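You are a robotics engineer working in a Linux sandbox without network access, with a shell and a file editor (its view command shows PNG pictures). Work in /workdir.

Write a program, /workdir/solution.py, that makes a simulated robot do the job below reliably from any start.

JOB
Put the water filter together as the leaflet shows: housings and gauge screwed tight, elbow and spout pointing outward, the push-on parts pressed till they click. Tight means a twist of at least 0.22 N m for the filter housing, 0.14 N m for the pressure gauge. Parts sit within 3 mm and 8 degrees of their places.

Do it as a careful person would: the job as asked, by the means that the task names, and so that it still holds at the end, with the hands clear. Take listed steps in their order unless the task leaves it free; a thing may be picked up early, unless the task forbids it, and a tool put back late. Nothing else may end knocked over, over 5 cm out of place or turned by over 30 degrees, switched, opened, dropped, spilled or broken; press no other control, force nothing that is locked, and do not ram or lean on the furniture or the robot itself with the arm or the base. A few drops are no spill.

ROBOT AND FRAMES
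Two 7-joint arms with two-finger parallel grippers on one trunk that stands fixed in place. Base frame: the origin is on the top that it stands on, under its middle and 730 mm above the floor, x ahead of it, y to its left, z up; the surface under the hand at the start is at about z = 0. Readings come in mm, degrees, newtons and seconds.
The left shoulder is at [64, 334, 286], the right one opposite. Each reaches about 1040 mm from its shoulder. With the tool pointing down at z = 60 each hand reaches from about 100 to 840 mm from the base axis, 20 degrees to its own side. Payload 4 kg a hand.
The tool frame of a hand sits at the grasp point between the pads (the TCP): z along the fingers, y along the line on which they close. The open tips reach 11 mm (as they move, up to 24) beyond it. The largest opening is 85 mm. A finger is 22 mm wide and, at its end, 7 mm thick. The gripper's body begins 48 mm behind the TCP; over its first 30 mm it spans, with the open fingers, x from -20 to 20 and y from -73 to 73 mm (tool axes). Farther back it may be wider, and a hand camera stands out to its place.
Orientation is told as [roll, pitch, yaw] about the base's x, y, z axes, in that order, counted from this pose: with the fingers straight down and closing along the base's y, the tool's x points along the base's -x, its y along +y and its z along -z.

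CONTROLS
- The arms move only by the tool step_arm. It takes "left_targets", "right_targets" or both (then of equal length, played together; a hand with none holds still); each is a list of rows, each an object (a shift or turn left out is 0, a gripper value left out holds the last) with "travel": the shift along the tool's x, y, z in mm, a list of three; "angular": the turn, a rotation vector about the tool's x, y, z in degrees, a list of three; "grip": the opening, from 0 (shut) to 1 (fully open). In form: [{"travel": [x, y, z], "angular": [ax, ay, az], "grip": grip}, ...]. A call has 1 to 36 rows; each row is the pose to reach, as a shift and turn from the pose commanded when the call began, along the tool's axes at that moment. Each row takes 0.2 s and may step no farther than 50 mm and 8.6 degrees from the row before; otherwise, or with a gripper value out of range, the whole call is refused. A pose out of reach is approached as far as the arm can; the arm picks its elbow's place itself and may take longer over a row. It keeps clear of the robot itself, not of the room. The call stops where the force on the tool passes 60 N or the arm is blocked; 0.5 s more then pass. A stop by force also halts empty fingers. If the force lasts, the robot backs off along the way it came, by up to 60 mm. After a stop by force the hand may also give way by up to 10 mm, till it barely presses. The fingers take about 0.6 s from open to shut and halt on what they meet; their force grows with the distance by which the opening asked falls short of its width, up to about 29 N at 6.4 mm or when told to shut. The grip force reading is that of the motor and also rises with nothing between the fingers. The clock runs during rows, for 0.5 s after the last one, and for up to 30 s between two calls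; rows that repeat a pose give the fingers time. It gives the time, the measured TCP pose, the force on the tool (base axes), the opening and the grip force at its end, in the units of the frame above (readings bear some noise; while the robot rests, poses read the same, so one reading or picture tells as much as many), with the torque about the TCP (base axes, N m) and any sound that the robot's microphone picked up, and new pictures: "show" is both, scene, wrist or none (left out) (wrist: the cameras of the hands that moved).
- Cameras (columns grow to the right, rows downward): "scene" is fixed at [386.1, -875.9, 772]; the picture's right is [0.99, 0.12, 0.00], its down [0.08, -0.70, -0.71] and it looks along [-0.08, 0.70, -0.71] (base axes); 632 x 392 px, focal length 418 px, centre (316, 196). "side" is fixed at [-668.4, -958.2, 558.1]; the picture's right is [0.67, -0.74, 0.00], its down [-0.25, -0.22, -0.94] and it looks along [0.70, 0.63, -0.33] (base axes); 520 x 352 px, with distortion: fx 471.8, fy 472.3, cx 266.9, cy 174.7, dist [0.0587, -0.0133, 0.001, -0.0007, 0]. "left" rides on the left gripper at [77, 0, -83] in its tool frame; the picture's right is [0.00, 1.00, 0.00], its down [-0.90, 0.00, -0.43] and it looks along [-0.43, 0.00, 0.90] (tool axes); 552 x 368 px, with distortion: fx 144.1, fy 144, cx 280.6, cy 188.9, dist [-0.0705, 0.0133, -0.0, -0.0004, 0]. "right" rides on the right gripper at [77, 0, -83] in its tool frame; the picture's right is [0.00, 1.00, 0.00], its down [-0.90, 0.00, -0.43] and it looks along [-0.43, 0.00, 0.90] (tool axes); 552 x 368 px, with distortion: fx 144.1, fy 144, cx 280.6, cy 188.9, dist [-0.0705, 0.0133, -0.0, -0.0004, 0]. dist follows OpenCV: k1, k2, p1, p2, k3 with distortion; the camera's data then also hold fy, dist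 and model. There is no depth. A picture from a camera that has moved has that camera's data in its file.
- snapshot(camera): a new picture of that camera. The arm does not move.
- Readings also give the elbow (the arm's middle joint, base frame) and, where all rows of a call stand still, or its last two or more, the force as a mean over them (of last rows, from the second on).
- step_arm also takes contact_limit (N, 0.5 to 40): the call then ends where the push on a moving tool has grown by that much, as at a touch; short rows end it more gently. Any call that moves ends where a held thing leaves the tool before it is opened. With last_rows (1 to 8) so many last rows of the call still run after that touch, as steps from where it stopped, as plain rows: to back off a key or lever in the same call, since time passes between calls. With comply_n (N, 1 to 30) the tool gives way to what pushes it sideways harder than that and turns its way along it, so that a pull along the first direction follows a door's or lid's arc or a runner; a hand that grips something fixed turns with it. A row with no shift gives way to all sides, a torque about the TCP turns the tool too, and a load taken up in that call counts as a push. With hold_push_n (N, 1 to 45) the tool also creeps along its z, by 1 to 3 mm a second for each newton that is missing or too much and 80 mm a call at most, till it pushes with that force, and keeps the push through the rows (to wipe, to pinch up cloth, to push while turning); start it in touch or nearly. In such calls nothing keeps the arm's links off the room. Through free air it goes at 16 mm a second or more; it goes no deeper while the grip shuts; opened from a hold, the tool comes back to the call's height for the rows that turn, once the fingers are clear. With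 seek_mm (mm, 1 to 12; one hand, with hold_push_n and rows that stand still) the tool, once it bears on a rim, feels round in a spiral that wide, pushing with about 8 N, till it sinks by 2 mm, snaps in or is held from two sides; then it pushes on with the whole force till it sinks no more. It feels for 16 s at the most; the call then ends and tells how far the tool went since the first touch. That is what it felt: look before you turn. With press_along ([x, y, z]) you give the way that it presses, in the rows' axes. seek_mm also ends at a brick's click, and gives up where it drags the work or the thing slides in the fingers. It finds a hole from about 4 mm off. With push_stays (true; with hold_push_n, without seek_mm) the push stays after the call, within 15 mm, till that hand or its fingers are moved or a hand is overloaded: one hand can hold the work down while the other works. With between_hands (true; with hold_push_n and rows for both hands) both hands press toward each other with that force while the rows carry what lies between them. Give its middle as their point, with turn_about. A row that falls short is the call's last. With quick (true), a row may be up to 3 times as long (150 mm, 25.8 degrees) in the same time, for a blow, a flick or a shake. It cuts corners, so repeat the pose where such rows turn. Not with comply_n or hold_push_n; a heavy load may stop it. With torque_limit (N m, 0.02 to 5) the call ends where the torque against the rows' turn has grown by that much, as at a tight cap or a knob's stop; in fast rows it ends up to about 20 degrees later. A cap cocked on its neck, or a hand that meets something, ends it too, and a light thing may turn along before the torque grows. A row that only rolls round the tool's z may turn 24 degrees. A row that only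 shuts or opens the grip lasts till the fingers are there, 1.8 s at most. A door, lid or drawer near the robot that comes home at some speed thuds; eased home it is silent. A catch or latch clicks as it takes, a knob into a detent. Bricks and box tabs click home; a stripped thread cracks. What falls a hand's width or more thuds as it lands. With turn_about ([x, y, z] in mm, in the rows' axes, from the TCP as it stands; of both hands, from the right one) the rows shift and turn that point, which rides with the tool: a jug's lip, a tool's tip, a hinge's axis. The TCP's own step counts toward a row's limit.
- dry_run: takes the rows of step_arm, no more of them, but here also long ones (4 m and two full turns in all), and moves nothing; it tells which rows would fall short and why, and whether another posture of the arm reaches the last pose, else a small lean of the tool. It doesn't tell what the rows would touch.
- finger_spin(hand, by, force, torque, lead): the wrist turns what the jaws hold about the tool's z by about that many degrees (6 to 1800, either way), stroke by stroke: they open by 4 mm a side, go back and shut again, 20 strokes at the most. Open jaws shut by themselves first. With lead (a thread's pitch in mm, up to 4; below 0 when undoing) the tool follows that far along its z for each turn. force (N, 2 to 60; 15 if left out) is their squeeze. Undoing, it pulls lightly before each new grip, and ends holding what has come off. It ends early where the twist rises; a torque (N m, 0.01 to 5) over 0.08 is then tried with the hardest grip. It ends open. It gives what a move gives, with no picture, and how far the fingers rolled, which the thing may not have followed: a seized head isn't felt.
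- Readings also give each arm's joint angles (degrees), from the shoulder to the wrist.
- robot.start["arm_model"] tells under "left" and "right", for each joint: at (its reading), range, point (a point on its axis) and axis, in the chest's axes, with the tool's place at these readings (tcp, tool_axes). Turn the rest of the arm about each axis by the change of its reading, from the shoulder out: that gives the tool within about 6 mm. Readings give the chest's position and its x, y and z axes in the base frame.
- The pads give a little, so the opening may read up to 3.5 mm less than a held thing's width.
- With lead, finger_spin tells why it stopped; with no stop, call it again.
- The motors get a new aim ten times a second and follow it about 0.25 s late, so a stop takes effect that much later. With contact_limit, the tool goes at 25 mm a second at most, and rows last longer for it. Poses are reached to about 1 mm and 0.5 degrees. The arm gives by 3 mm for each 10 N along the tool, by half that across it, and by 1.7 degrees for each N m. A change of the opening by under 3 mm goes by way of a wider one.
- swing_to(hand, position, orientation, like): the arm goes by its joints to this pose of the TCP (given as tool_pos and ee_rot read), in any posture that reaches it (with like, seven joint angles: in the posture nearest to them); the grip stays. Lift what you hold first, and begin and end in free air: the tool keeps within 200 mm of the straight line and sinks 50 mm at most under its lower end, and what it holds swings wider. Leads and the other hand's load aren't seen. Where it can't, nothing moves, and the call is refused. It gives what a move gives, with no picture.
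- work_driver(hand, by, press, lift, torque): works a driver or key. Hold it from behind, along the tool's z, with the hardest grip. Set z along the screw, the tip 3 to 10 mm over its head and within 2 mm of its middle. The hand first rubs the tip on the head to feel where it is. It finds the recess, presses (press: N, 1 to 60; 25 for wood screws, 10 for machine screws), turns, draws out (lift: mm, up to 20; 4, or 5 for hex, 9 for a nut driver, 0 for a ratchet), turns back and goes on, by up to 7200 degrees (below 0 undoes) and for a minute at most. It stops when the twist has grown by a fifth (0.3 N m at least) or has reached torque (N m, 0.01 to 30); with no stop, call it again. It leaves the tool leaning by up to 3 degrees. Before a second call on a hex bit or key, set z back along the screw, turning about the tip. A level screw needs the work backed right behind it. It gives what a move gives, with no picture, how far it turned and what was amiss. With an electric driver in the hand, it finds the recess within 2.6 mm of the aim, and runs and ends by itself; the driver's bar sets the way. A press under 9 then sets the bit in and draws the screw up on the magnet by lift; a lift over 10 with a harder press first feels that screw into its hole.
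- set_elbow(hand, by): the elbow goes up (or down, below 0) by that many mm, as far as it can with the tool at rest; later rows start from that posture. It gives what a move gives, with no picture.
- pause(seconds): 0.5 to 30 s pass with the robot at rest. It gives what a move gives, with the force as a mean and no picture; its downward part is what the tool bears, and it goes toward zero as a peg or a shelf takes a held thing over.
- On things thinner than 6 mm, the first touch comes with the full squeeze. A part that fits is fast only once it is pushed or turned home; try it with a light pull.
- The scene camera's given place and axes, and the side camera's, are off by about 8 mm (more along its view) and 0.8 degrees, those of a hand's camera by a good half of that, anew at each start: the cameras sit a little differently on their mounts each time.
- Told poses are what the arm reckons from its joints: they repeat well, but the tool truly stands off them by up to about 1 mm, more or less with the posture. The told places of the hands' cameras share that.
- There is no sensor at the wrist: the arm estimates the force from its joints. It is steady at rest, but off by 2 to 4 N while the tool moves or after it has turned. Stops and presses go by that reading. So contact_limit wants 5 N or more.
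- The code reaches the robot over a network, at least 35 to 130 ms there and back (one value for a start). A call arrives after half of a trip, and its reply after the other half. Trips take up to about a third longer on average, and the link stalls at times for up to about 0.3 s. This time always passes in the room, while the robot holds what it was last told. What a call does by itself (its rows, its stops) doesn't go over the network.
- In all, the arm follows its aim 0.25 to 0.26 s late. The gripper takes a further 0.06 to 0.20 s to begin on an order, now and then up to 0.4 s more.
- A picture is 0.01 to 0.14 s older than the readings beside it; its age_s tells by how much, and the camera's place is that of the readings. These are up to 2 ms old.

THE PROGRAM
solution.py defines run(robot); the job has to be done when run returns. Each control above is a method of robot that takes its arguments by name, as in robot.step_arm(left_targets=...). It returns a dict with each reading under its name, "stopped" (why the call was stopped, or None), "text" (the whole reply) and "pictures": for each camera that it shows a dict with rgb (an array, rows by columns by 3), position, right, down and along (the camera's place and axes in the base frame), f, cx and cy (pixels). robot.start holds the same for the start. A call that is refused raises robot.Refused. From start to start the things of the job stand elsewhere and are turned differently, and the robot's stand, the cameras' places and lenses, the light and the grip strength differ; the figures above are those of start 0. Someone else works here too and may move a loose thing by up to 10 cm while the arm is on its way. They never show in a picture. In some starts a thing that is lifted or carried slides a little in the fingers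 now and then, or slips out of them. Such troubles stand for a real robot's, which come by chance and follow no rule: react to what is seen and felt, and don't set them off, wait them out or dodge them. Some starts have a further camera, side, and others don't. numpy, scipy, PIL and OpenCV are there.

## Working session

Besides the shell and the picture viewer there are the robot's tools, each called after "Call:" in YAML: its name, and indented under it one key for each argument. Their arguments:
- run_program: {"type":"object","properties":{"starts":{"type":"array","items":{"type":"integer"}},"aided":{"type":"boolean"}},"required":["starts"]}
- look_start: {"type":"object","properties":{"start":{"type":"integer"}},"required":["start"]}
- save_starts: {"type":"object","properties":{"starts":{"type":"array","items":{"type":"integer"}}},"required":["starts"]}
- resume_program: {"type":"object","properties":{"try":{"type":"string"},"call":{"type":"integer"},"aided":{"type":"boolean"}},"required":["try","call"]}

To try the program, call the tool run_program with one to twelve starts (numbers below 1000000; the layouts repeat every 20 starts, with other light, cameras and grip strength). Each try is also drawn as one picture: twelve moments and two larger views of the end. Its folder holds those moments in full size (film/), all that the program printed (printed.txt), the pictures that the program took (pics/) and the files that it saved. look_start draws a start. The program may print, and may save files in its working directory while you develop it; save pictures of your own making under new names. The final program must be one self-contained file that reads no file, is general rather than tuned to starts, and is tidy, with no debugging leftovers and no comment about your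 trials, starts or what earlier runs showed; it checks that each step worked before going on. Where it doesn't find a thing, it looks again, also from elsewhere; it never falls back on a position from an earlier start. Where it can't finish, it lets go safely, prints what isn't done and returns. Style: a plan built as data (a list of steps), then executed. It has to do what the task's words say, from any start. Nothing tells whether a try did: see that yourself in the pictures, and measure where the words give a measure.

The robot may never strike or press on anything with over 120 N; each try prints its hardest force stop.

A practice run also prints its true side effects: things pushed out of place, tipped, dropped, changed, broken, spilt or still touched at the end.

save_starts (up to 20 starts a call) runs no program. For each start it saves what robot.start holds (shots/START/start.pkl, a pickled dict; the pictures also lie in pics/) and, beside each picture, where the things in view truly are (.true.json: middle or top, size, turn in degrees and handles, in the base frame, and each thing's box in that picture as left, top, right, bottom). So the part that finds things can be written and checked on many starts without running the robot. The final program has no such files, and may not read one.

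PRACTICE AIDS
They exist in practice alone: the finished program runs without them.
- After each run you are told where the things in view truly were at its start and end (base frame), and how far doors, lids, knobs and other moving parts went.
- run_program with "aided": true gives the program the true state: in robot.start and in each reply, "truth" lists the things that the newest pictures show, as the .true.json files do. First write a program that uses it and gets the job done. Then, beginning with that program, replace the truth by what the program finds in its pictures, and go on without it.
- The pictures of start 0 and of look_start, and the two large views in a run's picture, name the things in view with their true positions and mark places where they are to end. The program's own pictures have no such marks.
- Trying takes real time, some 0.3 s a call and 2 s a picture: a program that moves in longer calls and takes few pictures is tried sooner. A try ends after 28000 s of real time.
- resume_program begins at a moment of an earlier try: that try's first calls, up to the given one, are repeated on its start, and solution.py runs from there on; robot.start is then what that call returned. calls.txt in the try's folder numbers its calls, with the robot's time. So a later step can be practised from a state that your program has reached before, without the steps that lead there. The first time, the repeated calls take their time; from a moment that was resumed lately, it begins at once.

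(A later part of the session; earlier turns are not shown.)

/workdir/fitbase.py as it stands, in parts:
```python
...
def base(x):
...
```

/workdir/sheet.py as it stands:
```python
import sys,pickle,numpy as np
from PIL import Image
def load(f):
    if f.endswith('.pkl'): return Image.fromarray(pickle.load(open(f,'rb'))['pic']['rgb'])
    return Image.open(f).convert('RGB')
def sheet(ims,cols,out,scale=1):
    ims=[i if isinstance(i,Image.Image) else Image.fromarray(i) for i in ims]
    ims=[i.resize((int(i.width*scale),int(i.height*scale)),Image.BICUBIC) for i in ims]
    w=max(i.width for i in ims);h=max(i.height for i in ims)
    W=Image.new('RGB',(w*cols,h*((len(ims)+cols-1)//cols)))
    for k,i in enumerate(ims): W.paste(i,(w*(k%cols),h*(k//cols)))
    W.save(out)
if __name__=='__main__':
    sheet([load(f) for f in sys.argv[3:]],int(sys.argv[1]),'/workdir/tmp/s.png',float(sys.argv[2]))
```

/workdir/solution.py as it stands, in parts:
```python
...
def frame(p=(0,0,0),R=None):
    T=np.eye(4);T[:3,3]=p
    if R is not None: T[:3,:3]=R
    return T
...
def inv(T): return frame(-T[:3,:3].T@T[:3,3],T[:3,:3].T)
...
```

View /workdir/tmp/s.png

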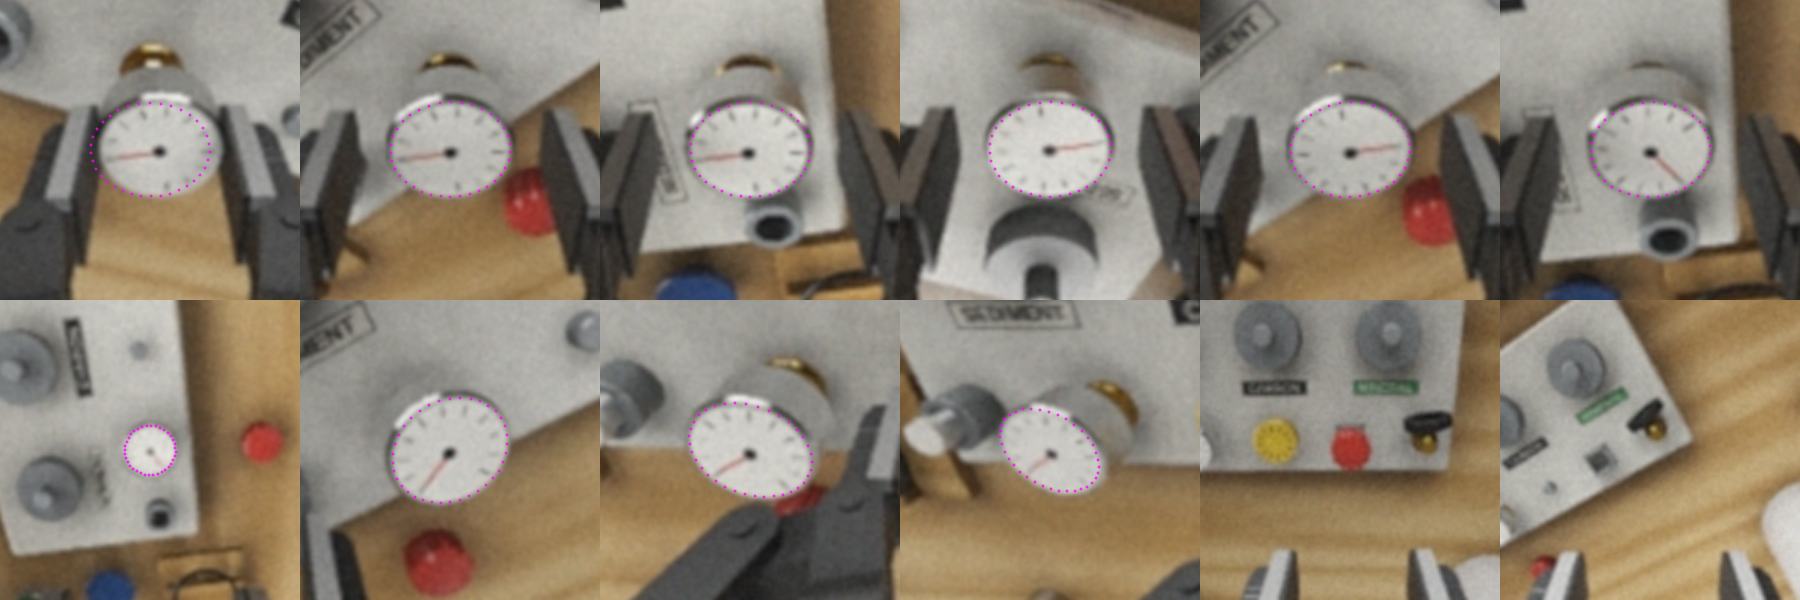

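```bash
cd /workdir && cat > src/10_geometry.py <<'E'
"""Puts the water filter together, in the order of its leaflet.

Lengths are in mm, angles in degrees, and poses are 4 x 4 matrices.  A part's
own frame sits at the middle of its underside, with z along its axis.
"""
from collections import Counter
from dataclasses import dataclass

import cv2
import numpy as np
from scipy import ndimage
from scipy.spatial.transform import Rotation

# ---------------------------------------------------------------- geometry

UP = np.array([0.0, 0.0, 1.0])


def shift(x=0.0, y=0.0, z=0.0):
    pose = np.eye(4)
    pose[:3, 3] = x, y, z
    return pose


def turn(x=0.0, y=0.0, z=0.0):
    """The turn by a rotation vector."""
    pose = np.eye(4)
    pose[:3, :3] = cv2.Rodrigues(np.radians([x, y, z]))[0]
    return pose


def nudge(six):
    return shift(*six[:3]) @ turn(*six[3:])


def inverse(pose):
    return np.linalg.inv(pose)


def carry(pose, points):
    return np.asarray(points, float) @ pose[:3, :3].T + pose[:3, 3]


def unit(vectors):
    return vectors / np.maximum(np.linalg.norm(vectors, axis=-1, keepdims=True), 1e-9)


def wrap(angle, period=360):
    return (angle + period / 2) % period - period / 2


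def heading(pose):
    return np.degrees(np.arctan2(pose[1, 0], pose[0, 0]))


def tilt(pose):
    return np.degrees(np.arccos(np.clip(pose[2, 2], -1, 1)))


def rotation_vector(pose):
    return Rotation.from_matrix(pose[:3, :3]).as_rotvec(degrees=True)


def apart(a, b):
    """The level distance between two poses."""
    return np.linalg.norm(a[:2, 3] - b[:2, 3])


def lattice(*axes):
    return np.stack(np.meshgrid(*axes, indexing="ij"), -1).astype(float)


def circle(count):
    """Points of the unit circle, and its tangents there."""
    a = np.linspace(0, 2 * np.pi, count, endpoint=False)
    return np.c_[np.cos(a), np.sin(a), 0 * a], np.c_[-np.sin(a), np.cos(a), 0 * a]


# ---------------------------------------------------------------- shapes
# edges(eye) gives points and tangents of a shape's outline as seen from eye;
# hides(eye, points) tells which points lie behind the shape.

SKIN = 0.15


class Cylinder:
    def __init__(self, radius, bottom, top, place=np.eye(4), rims="both", sides=True, solid=True):
        self.radius, self.bottom, self.top = radius, bottom, top
        self.place, self.sides, self.solid = place, sides, solid
        self.rims = {"both": (bottom, top), "top": (top,), "bottom": (bottom,), "none": ()}[rims]

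    def edges(self, eye):
        ring, along = circle(int(12 + 1.5 * self.radius))
        points = [ring * self.radius + z * UP for z in self.rims]
        tangents = [along] * len(points)
        if self.sides:
            towards = np.arctan2(eye[1], eye[0])
            aside = np.arccos(self.radius / max(np.hypot(*eye[:2]), self.radius))
            heights = np.linspace(self.bottom, self.top, int(4 + (self.top - self.bottom) / 5))[1:-1]
            for a in (towards - aside, towards + aside):
                points.append(lattice([self.radius * np.cos(a)], [self.radius * np.sin(a)], heights)[0, 0])
                tangents.append(np.tile(UP, (len(heights), 1)))
        return np.vstack(points), np.vstack(tangents)

    def hides(self, eye, points):
        ray = points - eye + 1e-9
        a, b = (ray[:, :2] ** 2).sum(1), ray[:, :2] @ eye[:2]
        square = b * b - a * (eye[:2] @ eye[:2] - (self.radius - SKIN) ** 2)
        root = np.sqrt(np.maximum(square, 0))
        ends = (np.array([[self.bottom + SKIN], [self.top - SKIN]]) - eye[2]) / ray[:, 2]
        enter = np.maximum((-b - root) / a, ends.min(0))
        leave = np.minimum((-b + root) / a, ends.max(0))
        return (enter < leave) & (enter < 1) & (leave > 0)


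class Block:
    def __init__(self, low, high, place=np.eye(4), top_only=False, solid=True):
        self.low, self.high = np.array(low, float), np.array(high, float)
        self.place, self.solid = place, solid
        points, tangents = [], []
        for axis in range(2 if top_only else 3):
            spans = [(0, 1), (0, 1), (1,) if top_only else (0, 1)]
            spans[axis] = np.linspace(0.1, 0.9, int(4 + (high[axis] - low[axis]) / 9))
            points.append(self.low + lattice(*spans).reshape(-1, 3) * (self.high - self.low))
            tangents.append(np.tile(np.eye(3)[axis], (len(points[-1]), 1)))
        self.lines = np.vstack(points), np.vstack(tangents)

    def edges(self, eye):
        return self.lines

    def hides(self, eye, points):
        ray = points - eye + 1e-9
        ends = np.stack([(self.low + SKIN - eye) / ray, (self.high - SKIN - eye) / ray])
        enter, leave = ends.min(0).max(1), ends.max(0).min(1)
        return (enter < leave) & (enter < 1) & (leave > 0)


class Hoop:
    """A ring of round cord."""
    place, solid = np.eye(4), False

    def __init__(self, radius, cord):
        self.radius, self.cord = radius, cord

    def edges(self, eye):
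        ring, along = circle(48)
        core = ring * self.radius + self.cord * UP
        aside = self.cord * unit(np.cross(along, core - eye))
        return np.vstack([core + aside, core - aside]), np.vstack([along, along])


def rim(radius, height, place=np.eye(4)):
    """A circle drawn on a level face."""
    return Cylinder(radius, height - 1, height, place, "top", sides=False, solid=False)


def hidden(shapes, eye, points, pose=np.eye(4)):
    behind = np.zeros(len(points), bool)
    for shape in shapes:
        if shape.solid:
            back = inverse(pose @ shape.place)
            behind |= shape.hides(carry(back, eye), carry(back, points))
    return behind


def outline(shapes, eye):
    """The visible edge points of a model and their tangents, all in the model's frame."""
    points, tangents = [], []
    for shape in shapes:
        p, t = shape.edges(carry(inverse(shape.place), eye))
        points.append(carry(shape.place, p))
        tangents.append(t @ shape.place[:3, :3].T)
    points, tangents = np.vstack(points), np.vstack(tangents)
    seen = ~hidden(shapes, eye, points)
    return points[seen], tangents[seen]


# ---------------------------------------------------------------- the gripper

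FINGERS_DOWN = np.diag([-1.0, 1.0, -1.0, 1.0])


def tip_reach(width):
    """How far the finger tips reach beyond the TCP at this opening."""
    return np.sqrt(57 ** 2 - (width / 2 - 5) ** 2) - 32.5


def gripper_blocks(width):
    tip, half = tip_reach(width), width / 2
    blocks = [Block((-20, -40, -100), (20, 40, -48))]
    for side in (turn(), turn(z=180)):
        blocks += [Block((-11, half, tip - 38), (11, half + 7.5, tip), side),
                   Block((-8, half + 7, tip - 38), (8, half + 14, tip - 6), side),
                   Block((-17, half - 2, tip - 54), (17, half + 34, tip - 38), side),
                   Block((-19.5, max(half - 16, 0), -52), (19.5, 47 + 0.31 * width, tip - 54), side),
                   Block((-15, 20, -90), (15, 62 + 0.12 * width, -52), side)]
    return blocks


WRIST_BLOCKS = [Block((-55, -15, -118), (-28, 15, -82)),     # box on the back
                Block((64, -14, -114), (101, 14, -82)),      # hand camera
                Block((30, -45, -175), (86, 45, -135)),      # sensor head
                Block((-38, -16, -200), (38, 16, -100)),     # the round body, as three blocks
                Block((-16, -38, -200), (16, 38, -100)),
                Block((-28, -28, -200), (28, 28, -100))]


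E
cat > src/20_parts.py <<'E'
# ---------------------------------------------------------------- the kit

PLATE = 26
SEDIMENT, CARBON, MINERAL = STATIONS = (-85, 30), (0, 30), (85, 30)
INLET, PRESSURE, MONTH, FLOW, OUTLET = (-116, -46), (-60, -46), (0, -46), (58, -46), (116, -46)

BASE = [Block((-139, -74.2, 0), (139, 74.2, 25), top_only=True),
        Block((-25, -12.5, 25), (25, -1.6, PLATE), top_only=True, solid=False),
        Block((60, -12.5, 25), (110, -1.6, PLATE), top_only=True, solid=False),
        *[Cylinder(23, PLATE, 41, shift(*s)) for s in STATIONS],
        *[Cylinder(6, 41, 55, shift(*s), "top") for s in STATIONS],
        Cylinder(11.1, PLATE, 40, shift(*INLET)), rim(7.5, 40, shift(*INLET)),
        Cylinder(12, PLATE, 27, shift(*PRESSURE), "bottom", sides=False),
        Cylinder(6, PLATE, 33, shift(*MONTH)),
        Block((-11.4, -11.4, PLATE), (11.4, 11.4, 34.9), shift(*FLOW)),
        Block((-8.6, -8.6, PLATE), (8.6, 8.6, 34.9), shift(*FLOW), top_only=True, solid=False),
        Cylinder(10.4, PLATE, 33, shift(*OUTLET), "bottom"), Cylinder(6.2, 34, 52, shift(*OUTLET), "none")]


E
cat > src/30_vision.py <<'E'
# ---------------------------------------------------------------- pictures

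OPPONENT = np.array([[0.33, 0.34, 0.33], [1, -1, 0], [0.5, 0.5, -1]], np.float32)


class Camera:
    """What is learnt about one camera: its place on its mount and its colour cast."""

    def __init__(self, picture, holder=np.eye(4)):
        told = shift(*picture["position"])
        axes = np.array([picture["right"], picture["down"], picture["along"]]).T
        told[:3, :3] = Rotation.from_matrix(axes).as_matrix()
        self.mount = inverse(holder) @ told
        self.white = self.wood = None


class View:
    """One picture.  For a hand's camera, holder is the tool's pose and width its opening."""

    def __init__(self, picture, camera, holder=np.eye(4), width=None):
        self.camera, self.holder = camera, holder
        self.rgb = np.asarray(picture["rgb"])
        self.image = self.rgb.astype(np.float32) @ OPPONENT.T
        self.focal = np.array([picture["f"], picture.get("fy", picture["f"])])
        self.centre = np.array([picture["cx"], picture["cy"]])
        self.distortion = np.array(picture.get("dist", np.zeros(5)), float)
        self.size = np.array(self.rgb.shape[1::-1])
        self.open = self.open_pixels(width)

    @property
    def pose(self):
        return self.holder @ self.camera.mount

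    def pixels(self, local):
        """Pixels of points given in the camera's frame; those behind it land outside."""
        xy = np.clip(local[..., :2] / np.maximum(local[..., 2:], 1e-3), -4, 4)
        x, y = xy[..., 0], xy[..., 1]
        k1, k2, p1, p2, k3 = self.distortion
        r = x * x + y * y
        gain = 1 + r * (k1 + r * (k2 + r * k3))
        gain = np.where(r > 2, np.maximum(gain, 0.8), gain)
        bent = np.stack([x * gain + 2 * p1 * x * y + p2 * (r + 2 * x * x),
                         y * gain + p1 * (r + 2 * y * y) + 2 * p2 * x * y], -1)
        return bent * self.focal + self.centre

    def project(self, points):
        return self.pixels(carry(inverse(self.pose), points))

    def rays(self, pixels):
        """Unit rays through pixels, in the camera's frame."""
        lens = np.array([[self.focal[0], 0, self.centre[0]], [0, self.focal[1], self.centre[1]], [0, 0, 1]])
        flat = cv2.undistortPoints(np.asarray(pixels, float).reshape(-1, 1, 2), lens, self.distortion)
        return unit(np.c_[flat[:, 0], np.ones(len(flat))])

    def open_pixels(self, width):
        """1 where the camera's own gripper is not in the way."""
        if width is None:
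            return np.ones(self.rgb.shape[:2], np.float32)
        grid = lattice(np.arange(0.5, self.size[0], 2), np.arange(0.5, self.size[1], 2))
        mount = self.camera.mount
        covered = hidden(gripper_blocks(width), mount[:3, 3], carry(mount, 400 * self.rays(grid)))
        covered = ndimage.binary_dilation(covered.reshape(grid.shape[:2]).T)
        return cv2.resize(1 - covered.astype(np.float32), tuple(map(int, self.size)))

    def shows(self, pixels, border=3):
        inside = ((pixels > border) & (pixels < self.size - 1 - border)).all(-1)
        return inside & (sample(self.open, pixels) > 0.9)

    def tones(self):
        """Per pixel, as logarithms: brightness, red over green, green over blue."""
        r, g, b = np.log(cv2.GaussianBlur(self.rgb.astype(np.float32), (0, 0), 0.5) + 12).transpose(2, 0, 1)
        return np.dstack([(r + g) / 2, r - g, g - b])


def sample(image, pixels, how=cv2.INTER_LINEAR):
    grid = np.clip(pixels, -99, 9999).astype(np.float32)
    if grid.ndim == 2:
        return cv2.remap(image, grid[None], None, how)[0]
    return cv2.remap(image, grid, None, how)


# ---------------------------------------------------------------- fitting models to edges

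def find_edges(view, local, tangents, reach):
    """For model points in the camera's frame: the nearest strong edge across each, its normal and weight."""
    at = view.pixels(local)
    along = unit(view.pixels(local + 0.2 * tangents) - at)
    normal = np.c_[-along[:, 1], along[:, 0]]
    steps = np.arange(-reach - 1, reach + 1.01, 0.25)
    lines = at[:, None] + steps[:, None] * normal[:, None]
    profile = sum(w * sample(view.image, lines + k * along[:, None], cv2.INTER_CUBIC)
                  for k, w in ((-1, 0.25), (0, 0.5), (1, 0.25)))
    slope = np.linalg.norm(profile[:, 6:] - profile[:, :-6], axis=2) / 1.5
    before, here, after, steps = slope[:, :-2], slope[:, 1:-1], slope[:, 2:], steps[4:-4]
    peak = (here >= before) & (here > after) & (here > 4)
    best = np.arange(len(at)), np.argmax(peak * np.sqrt(here) * np.exp(-(steps / reach) ** 2), 1)
    fine = (before[best] - after[best]) / (before[best] - 2 * here[best] + after[best] - 1e-6)
    offset = steps[best[1]] + 0.125 * np.clip(fine, -2, 2)
    return at + offset[:, None] * normal, normal, peak[best] * np.minimum(here[best] / 20, 1)


def visible_outline(view, shapes, in_camera, others):
    """The edge points that a view can show; others are (shapes, pose) that may stand in the way."""
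    points, tangents = outline(shapes, inverse(in_camera)[:3, 3])
    seen = view.shows(view.pixels(carry(in_camera, points)))
    in_room = carry(view.pose @ in_camera, points)
    for other, pose in others:
        seen &= ~hidden(other, view.pose[:3, 3], in_room, pose)
    return points[seen], tangents[seen]


def align(views, shapes, placed, spread, reaches, others=(), start=None):
    """Finds the numbers p for which the model, at placed(p, view) in each camera's frame, lies on edges.

    spread tells how far each number may be from 0.  Returns p and the share of the outline that edges bear out.
    """
    spread = np.asarray(spread, float)
    free = np.flatnonzero(spread)
    p = np.zeros(len(spread)) if start is None else np.array(start, float)
    for reach in reaches:
        errors, slopes, weights = [], [], []
        for view in views:
            now = placed(p, view)
            points, tangents = visible_outline(view, shapes, now, others)
            if len(points) < 5:
                continue
            found, normal, weight = find_edges(view, carry(now, points), tangents @ now[:3, :3].T, reach)
            poses = [now] + [placed(p + 0.02 * np.eye(len(p))[i], view) for i in free]
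            off = ((view.pixels(np.array([carry(pose, points) for pose in poses])) - found) * normal).sum(2)
            errors.append(off[0])
            slopes.append((off[1:] - off[0]).T / 0.02)
            weights.append(weight)
        if not errors:
            return p, 0.0
        errors, slopes, weights = np.concatenate(errors), np.vstack(slopes), np.concatenate(weights)
        step, prior = np.zeros(len(free)), spread[free] ** -2
        for k in range(10):
            w = 0.3 * weights / (max(0.4, 0.5 * reach * 0.7 ** k) ** 2 + (errors + slopes @ step) ** 2)
            step = -np.linalg.solve(slopes.T @ (slopes * w[:, None]) + np.diag(prior),
                                    slopes.T @ (w * errors) + prior * p[free])
        p[free] += step
    return p, float(np.mean(np.sqrt(weights) * np.exp(-((errors + slopes @ step) / 0.9) ** 2)))


def fit(views, shapes, pose, spread, reaches=(4, 3, 2, 2), others=()):
    """Refines a pose; spread holds the play along and about the model's own axes."""
    p, support = align(views, shapes, lambda p, view: inverse(view.pose) @ pose @ nudge(p), spread, reaches, others)
    return pose @ nudge(p), support


def calibrate(camera, views, base, play):
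    """Corrects a camera's mount from its views of the base, which may be play mm off; returns the base."""
    def placed(p, view):
        return inverse(view.pose @ nudge(p[:6])) @ base @ nudge(p[6:])

    spread = (6, 6, 6, 0.6, 0.6, 0.6, play, play, 0, 0, 0, play / 4)
    p, support = align(views, BASE, placed, spread, (9, 7, 5, 4, 3, 2, 2))
    camera.mount = camera.mount @ nudge(p[:6])
    return base @ nudge(p[6:]), support


def base_pattern(yaw, cell):
    """The base from above, in the tones of View.tones with white at 0."""
    span = np.arange(-168, 169, cell)
    x, y, _ = np.moveaxis(carry(turn(z=-yaw), lattice(span, span, [0])[:, :, 0]), 2, 0)
    pattern = np.full(x.shape + (3,), (-0.4, 0.25, 0.45), np.float32)
    pattern[(abs(x) < 140) & (abs(y) < 75)] = 0
    spots = [(s, 24, (-0.5, -0.04, -0.04)) for s in STATIONS]
    spots += [(INLET, 12, (-0.8, 0, 0)), (FLOW, 12, (-0.6, 0, 0))]
    spots += [(PRESSURE, 12, (-0.6, 0.25, 0.8)), (OUTLET, 12, (-0.6, 0.25, 0.8))]
    for (u, v), radius, tone in spots:
        pattern[np.hypot(x - u, y - v) < radius] = tone
    for u, tone in ((0, (-0.9, 0, 0)), (85, (-0.5, -0.4, 0.3))):
        pattern[(abs(x - u) < 25) & (abs(y + 7) < 6)] = tone
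    used = (abs(x) < 152) & (abs(y) < 87)
    return cv2.GaussianBlur(pattern, (0, 0), 1), used.astype(np.float32)


def find_base(views, cell=5):
    """The base's pose in the view that shows it best, or None."""
    best, best_support = None, 0.36
    for view in views:
        grid = lattice(np.arange(-250, 1050, cell), np.arange(-1150, 1150, cell), [PLATE + 3])[:, :, 0]
        pixels = view.project(grid)
        shown = view.shows(pixels)
        above = cv2.GaussianBlur(sample(view.tones(), pixels), (0, 0), 1)
        above[~shown] = np.median(above[shown], 0)
        gain = np.float32([1, 2, 1.5])
        above = (above - above.mean((0, 1))) * gain
        guesses = []
        for yaw in range(0, 360, 6):
            pattern, used = base_pattern(yaw, cell)
            pattern = (pattern - pattern[used > 0].mean(0)) * used[..., None] * gain
            match = sum(cv2.filter2D(above[..., k], -1, pattern[..., k]) for k in range(3))
            power = cv2.filter2D((above ** 2).sum(2), -1, used)
            power -= (cv2.filter2D(above, -1, used) ** 2).sum(2) / used.sum()
            match /= np.sqrt(np.maximum(power, 0) + 0.03 * used.sum())
            at = np.unravel_index(match.argmax(), match.shape)
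            guesses.append((match[at], *grid[at][:2], yaw))
        for _, x, y, yaw in sorted(guesses)[-4:]:
            pose, support = fit([view], BASE, shift(x, y) @ turn(z=yaw), (15, 15, 8, 1, 1, 5), (5, 4, 3, 2, 2))
            in_camera = inverse(view.pose) @ pose
            whole = len(outline(BASE, inverse(in_camera)[:3, 3])[0])
            support *= np.sqrt(len(visible_outline(view, BASE, in_camera, ())[0]) / whole)
            if support > best_support:
                best, best_support = shift(*pose[:2, 3]) @ turn(z=heading(pose)), support
    return best


E
cat > build.sh <<'E'
#!/bin/bash
cd /workdir; cat src/*.py > core.py
if [ "$1" = final ]; then cp core.py solution.py; else cat core.py devhook.py $1 > solution.py; fi
E
chmod +x build.sh; touch devhook.py; ./build.sh
cat > dv.py <<'E'
import pickle,json,glob,time,sys
from core import *
from sheet import sheet
np.set_printoptions(suppress=True,linewidth=200,precision=2)
def start(s): return pickle.load(open(f'/workdir/shots/{s}/start.pkl','rb'))
def toolpose(d,h):
    T=shift(*d[h+'_tool_pos']);T[:3,:3]=Rotation.from_euler('xyz',d[h+'_ee_rot'],degrees=True).as_matrix();return T@FINGERS_DOWN
def start_views(d):
    V={}
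    for n,p in d['pictures'].items():
        if n in('left','right'): T=toolpose(d,n);V[n]=View(p,Camera(p,T),T,d[n+'_gripper_width'])
        else: V[n]=View(p,Camera(p))
    return V
def truth(s):
    seen={}
    for f in glob.glob(f'/workdir/shots/{s}/pics/*.true.json'):
        for t in json.load(open(f))['things']: seen[(t['name'],tuple(t['centre']))]=t
    return list(seen.values())
def draw(v,sh,T,k=3,crop=None,im=None,col=(255,0,255)):
    if im is None: im=cv2.resize(v.rgb,None,fx=k,fy=k,interpolation=cv2.INTER_CUBIC)
    C=inverse(v.pose)@T;P,_=outline(sh,inverse(C)[:3,3]);uv0=v.pixels(carry(C,P));uv=(uv0+.5)*k-.5
    for p in np.clip(uv[v.shows(uv0)],-99,9999): cv2.circle(im,(int(round(p[0])),int(round(p[1]))),1 if k>1 else 0,col,-1)
    if crop:
        c=(uv.min(0)+uv.max(0))/2;im=cv2.getRectSubPix(im,(crop,crop),(float(round(c[0])),float(round(c[1]))))
    return im
E
cat > t1.py <<'E'
from dv import *
import core
for s in range(20):
    V=start_views(start(s));b=[t for t in truth(s) if 'base' in t['name']][0];out=[];t0=time.time()
    for n,v in V.items():
        p=find_base([v])
        out.append(n+(' none' if p is None else f" {p[0,3]-b['centre'][0]:.0f},{p[1,3]-b['centre'][1]:.0f},{wrap(heading(p)-b['yaw']):.0f} s{fit([v],BASE,p,(15,15,8,1,1,5))[1]:.2f}"))
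    print(s,out,round(time.time()-t0))
E
python3 t1.py
```

```text
0 ['scene 8,6,-0 s0.82', 'right -2,-3,0 s0.70', 'left 3,5,0 s0.80', 'side none'] 13
1 ['scene 2,17,-0 s0.83', 'right -4,2,0 s0.64', 'left 1,-3,0 s0.71', 'side -14,10,-0 s0.82'] 13
2 ['scene 7,-12,-1 s0.48', 'right -9,-4,0 s0.69', 'left none', 'side 4,2,-0 s0.80'] 13
3 ['scene -9,-10,-1 s0.76', 'right 0,-1,0 s0.77', 'left -3,-4,-0 s0.81', 'side -6,-21,1 s0.62'] 15
4 ['scene 1,3,0 s0.80', 'right -10,-3,-0 s0.79', 'left 0,7,0 s0.80', 'side -9,-13,0 s0.81'] 15
5 ['scene -1,-5,-0 s0.35', 'right -4,4,1 s0.83', 'left 0,3,0 s0.81', 'side -5,10,0 s0.78'] 14
6 ['scene 5,-25,-1 s0.77', 'right -0,4,-0 s0.80', 'left -4,3,-0 s0.80', 'side 5,9,-1 s0.74'] 12
7 ['scene -28,-20,2 s0.61', 'right none', 'left none', 'side none'] 14
8 ['scene -1,-12,0 s0.82', 'right 4,5,0 s0.68', 'left -11,-2,0 s0.74', 'side 3,1,0 s0.84'] 12
9 ['scene -4,-8,1 s0.83', 'right 2,-1,-1 s0.82', 'left -6,-2,-0 s0.81', 'side 3,7,-0 s0.61'] 12
10 ['scene 19,20,0 s0.85', 'right 2,2,-0 s0.75', 'left -4,0,0 s0.67', 'side -7,0,0 s0.77'] 17
11 ['scene none', 'right 5,-4,-0 s0.78', 'left none', 'side 10,-5,0 s0.80'] 17
12 ['scene 3,-10,-1 s0.80', 'right -4,1,0 s0.71', 'left 0,-6,0 s0.71', 'side -8,19,0 s0.76'] 12
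13 ['scene 2,25,1 s0.84', 'right -2,4,1 s0.70', 'left -4,4,-0 s0.71', 'side 16,9,0 s0.74'] 10
14 ['scene 21,11,1 s0.82', 'right -1,3,0 s0.65', 'left 1,7,0 s0.82', 'side 10,10,-1 s0.54'] 10
15 ['scene 7,-19,-0 s0.83', 'right -3,-2,-0 s0.78', 'left 4,-4,1 s0.51', 'side 7,6,0 s0.82'] 11
16 ['scene 19,-10,0 s0.82', 'right none', 'left 4,9,0 s0.73', 'side -4,-2,0 s0.78'] 11
17 ['scene -1,24,1 s0.46', 'right -11,-3,0 s0.78', 'left none', 'side 2,10,1 s0.62'] 10
18 ['scene 6,12,-0 s0.85', 'right -6,-1,-0 s0.80', 'left -4,-9,0 s0.78', 'side 3,8,0 s0.58'] 12
19 ['scene 6,0,-0 s0.85', 'right -1,-2,-0 s0.79', 'left -1,-5,-0 s0.77', 'side -2,1,-0 s0.81'] 12
```

```bash
cd /workdir && ls && cat build.sh && cat src/10_geometry.py src/20_parts.py
```

```text
body.py
build.sh
camlib.py
core.py
devhook.py
devlib.py
dv.py
fitbase.py
fitlib.py
kin.py
pics
runs
sheet.py
shots
solution.py
src
start0
t1.py
tmp
#!/bin/bash
cd /workdir; cat src/*.py > core.py
if [ "$1" = final ]; then cp core.py solution.py; else cat core.py devhook.py $1 > solution.py; fi
"""Puts the water filter together, in the order of its leaflet.

Lengths are in mm, angles in degrees, and poses are 4 x 4 matrices.  A part's
own frame sits at the middle of its underside, with z along its axis.
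"""
from collections import Counter
from dataclasses import dataclass

import cv2
import numpy as np
from scipy import ndimage
from scipy.spatial.transform import Rotation

# ---------------------------------------------------------------- geometry

UP = np.array([0.0, 0.0, 1.0])


def shift(x=0.0, y=0.0, z=0.0):
    pose = np.eye(4)
    pose[:3, 3] = x, y, z
    return pose


def turn(x=0.0, y=0.0, z=0.0):
    """The turn by a rotation vector."""
    pose = np.eye(4)
    pose[:3, :3] = cv2.Rodrigues(np.radians([x, y, z]))[0]
    return pose


def nudge(six):
    return shift(*six[:3]) @ turn(*six[3:])


def inverse(pose):
    return np.linalg.inv(pose)


def carry(pose, points):
    return np.asarray(points, float) @ pose[:3, :3].T + pose[:3, 3]


def unit(vectors):
    return vectors / np.maximum(np.linalg.norm(vectors, axis=-1, keepdims=True), 1e-9)


def wrap(angle, period=360):
    return (angle + period / 2) % period - period / 2


def heading(pose):
    return np.degrees(np.arctan2(pose[1, 0], pose[0, 0]))


def tilt(pose):
    return np.degrees(np.arccos(np.clip(pose[2, 2], -1, 1)))


def rotation_vector(pose):
    return Rotation.from_matrix(pose[:3, :3]).as_rotvec(degrees=True)


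def apart(a, b):
    """The level distance between two poses."""
    return np.linalg.norm(a[:2, 3] - b[:2, 3])


def lattice(*axes):
    return np.stack(np.meshgrid(*axes, indexing="ij"), -1).astype(float)


def circle(count):
    """Points of the unit circle, and its tangents there."""
    a = np.linspace(0, 2 * np.pi, count, endpoint=False)
    return np.c_[np.cos(a), np.sin(a), 0 * a], np.c_[-np.sin(a), np.cos(a), 0 * a]


# ---------------------------------------------------------------- shapes
# edges(eye) gives points and tangents of a shape's outline as seen from eye;
# hides(eye, points) tells which points lie behind the shape.

SKIN = 0.15


class Cylinder:
    def __init__(self, radius, bottom, top, place=np.eye(4), rims="both", sides=True, solid=True):
        self.radius, self.bottom, self.top = radius, bottom, top
        self.place, self.sides, self.solid = place, sides, solid
        self.rims = {"both": (bottom, top), "top": (top,), "bottom": (bottom,), "none": ()}[rims]

    def edges(self, eye):
        ring, along = circle(int(12 + 1.5 * self.radius))
        points = [ring * self.radius + z * UP for z in self.rims]
        tangents = [along] * len(points)
        if self.sides:
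            towards = np.arctan2(eye[1], eye[0])
            aside = np.arccos(self.radius / max(np.hypot(*eye[:2]), self.radius))
            heights = np.linspace(self.bottom, self.top, int(4 + (self.top - self.bottom) / 5))[1:-1]
            for a in (towards - aside, towards + aside):
                points.append(lattice([self.radius * np.cos(a)], [self.radius * np.sin(a)], heights)[0, 0])
                tangents.append(np.tile(UP, (len(heights), 1)))
        return np.vstack(points), np.vstack(tangents)

    def hides(self, eye, points):
        ray = points - eye + 1e-9
        a, b = (ray[:, :2] ** 2).sum(1), ray[:, :2] @ eye[:2]
        square = b * b - a * (eye[:2] @ eye[:2] - (self.radius - SKIN) ** 2)
        root = np.sqrt(np.maximum(square, 0))
        ends = (np.array([[self.bottom + SKIN], [self.top - SKIN]]) - eye[2]) / ray[:, 2]
        enter = np.maximum((-b - root) / a, ends.min(0))
        leave = np.minimum((-b + root) / a, ends.max(0))
        return (enter < leave) & (enter < 1) & (leave > 0)


class Block:
    def __init__(self, low, high, place=np.eye(4), top_only=False, solid=True):
        self.low, self.high = np.array(low, float), np.array(high, float)
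        self.place, self.solid = place, solid
        points, tangents = [], []
        for axis in range(2 if top_only else 3):
            spans = [(0, 1), (0, 1), (1,) if top_only else (0, 1)]
            spans[axis] = np.linspace(0.1, 0.9, int(4 + (high[axis] - low[axis]) / 9))
            points.append(self.low + lattice(*spans).reshape(-1, 3) * (self.high - self.low))
            tangents.append(np.tile(np.eye(3)[axis], (len(points[-1]), 1)))
        self.lines = np.vstack(points), np.vstack(tangents)

    def edges(self, eye):
        return self.lines

    def hides(self, eye, points):
        ray = points - eye + 1e-9
        ends = np.stack([(self.low + SKIN - eye) / ray, (self.high - SKIN - eye) / ray])
        enter, leave = ends.min(0).max(1), ends.max(0).min(1)
        return (enter < leave) & (enter < 1) & (leave > 0)


class Hoop:
    """A ring of round cord."""
    place, solid = np.eye(4), False

    def __init__(self, radius, cord):
        self.radius, self.cord = radius, cord

    def edges(self, eye):
        ring, along = circle(48)
        core = ring * self.radius + self.cord * UP
        aside = self.cord * unit(np.cross(along, core - eye))
        return np.vstack([core + aside, core - aside]), np.vstack([along, along])


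def rim(radius, height, place=np.eye(4)):
    """A circle drawn on a level face."""
    return Cylinder(radius, height - 1, height, place, "top", sides=False, solid=False)


def hidden(shapes, eye, points, pose=np.eye(4)):
    behind = np.zeros(len(points), bool)
    for shape in shapes:
        if shape.solid:
            back = inverse(pose @ shape.place)
            behind |= shape.hides(carry(back, eye), carry(back, points))
    return behind


def outline(shapes, eye):
    """The visible edge points of a model and their tangents, all in the model's frame."""
    points, tangents = [], []
    for shape in shapes:
        p, t = shape.edges(carry(inverse(shape.place), eye))
        points.append(carry(shape.place, p))
        tangents.append(t @ shape.place[:3, :3].T)
    points, tangents = np.vstack(points), np.vstack(tangents)
    seen = ~hidden(shapes, eye, points)
    return points[seen], tangents[seen]


# ---------------------------------------------------------------- the gripper

FINGERS_DOWN = np.diag([-1.0, 1.0, -1.0, 1.0])


def tip_reach(width):
    """How far the finger tips reach beyond the TCP at this opening."""
    return np.sqrt(57 ** 2 - (width / 2 - 5) ** 2) - 32.5


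def gripper_blocks(width):
    tip, half = tip_reach(width), width / 2
    blocks = [Block((-20, -40, -100), (20, 40, -48))]
    for side in (turn(), turn(z=180)):
        blocks += [Block((-11, half, tip - 38), (11, half + 7.5, tip), side),
                   Block((-8, half + 7, tip - 38), (8, half + 14, tip - 6), side),
                   Block((-17, half - 2, tip - 54), (17, half + 34, tip - 38), side),
                   Block((-19.5, max(half - 16, 0), -52), (19.5, 47 + 0.31 * width, tip - 54), side),
                   Block((-15, 20, -90), (15, 62 + 0.12 * width, -52), side)]
    return blocks


WRIST_BLOCKS = [Block((-55, -15, -118), (-28, 15, -82)),     # box on the back
                Block((64, -14, -114), (101, 14, -82)),      # hand camera
                Block((30, -45, -175), (86, 45, -135)),      # sensor head
                Block((-38, -16, -200), (38, 16, -100)),     # the round body, as three blocks
                Block((-16, -38, -200), (16, 38, -100)),
                Block((-28, -28, -200), (28, 28, -100))]


# ---------------------------------------------------------------- the kit

PLATE = 26
SEDIMENT, CARBON, MINERAL = STATIONS = (-85, 30), (0, 30), (85, 30)
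INLET, PRESSURE, MONTH, FLOW, OUTLET = (-116, -46), (-60, -46), (0, -46), (58, -46), (116, -46)

BASE = [Block((-139, -74.2, 0), (139, 74.2, 25), top_only=True),
        Block((-25, -12.5, 25), (25, -1.6, PLATE), top_only=True, solid=False),
        Block((60, -12.5, 25), (110, -1.6, PLATE), top_only=True, solid=False),
        *[Cylinder(23, PLATE, 41, shift(*s)) for s in STATIONS],
        *[Cylinder(6, 41, 55, shift(*s), "top") for s in STATIONS],
        Cylinder(11.1, PLATE, 40, shift(*INLET)), rim(7.5, 40, shift(*INLET)),
        Cylinder(12, PLATE, 27, shift(*PRESSURE), "bottom", sides=False),
        Cylinder(6, PLATE, 33, shift(*MONTH)),
        Block((-11.4, -11.4, PLATE), (11.4, 11.4, 34.9), shift(*FLOW)),
        Block((-8.6, -8.6, PLATE), (8.6, 8.6, 34.9), shift(*FLOW), top_only=True, solid=False),
        Cylinder(10.4, PLATE, 33, shift(*OUTLET), "bottom"), Cylinder(6.2, 34, 52, shift(*OUTLET), "none")]
```

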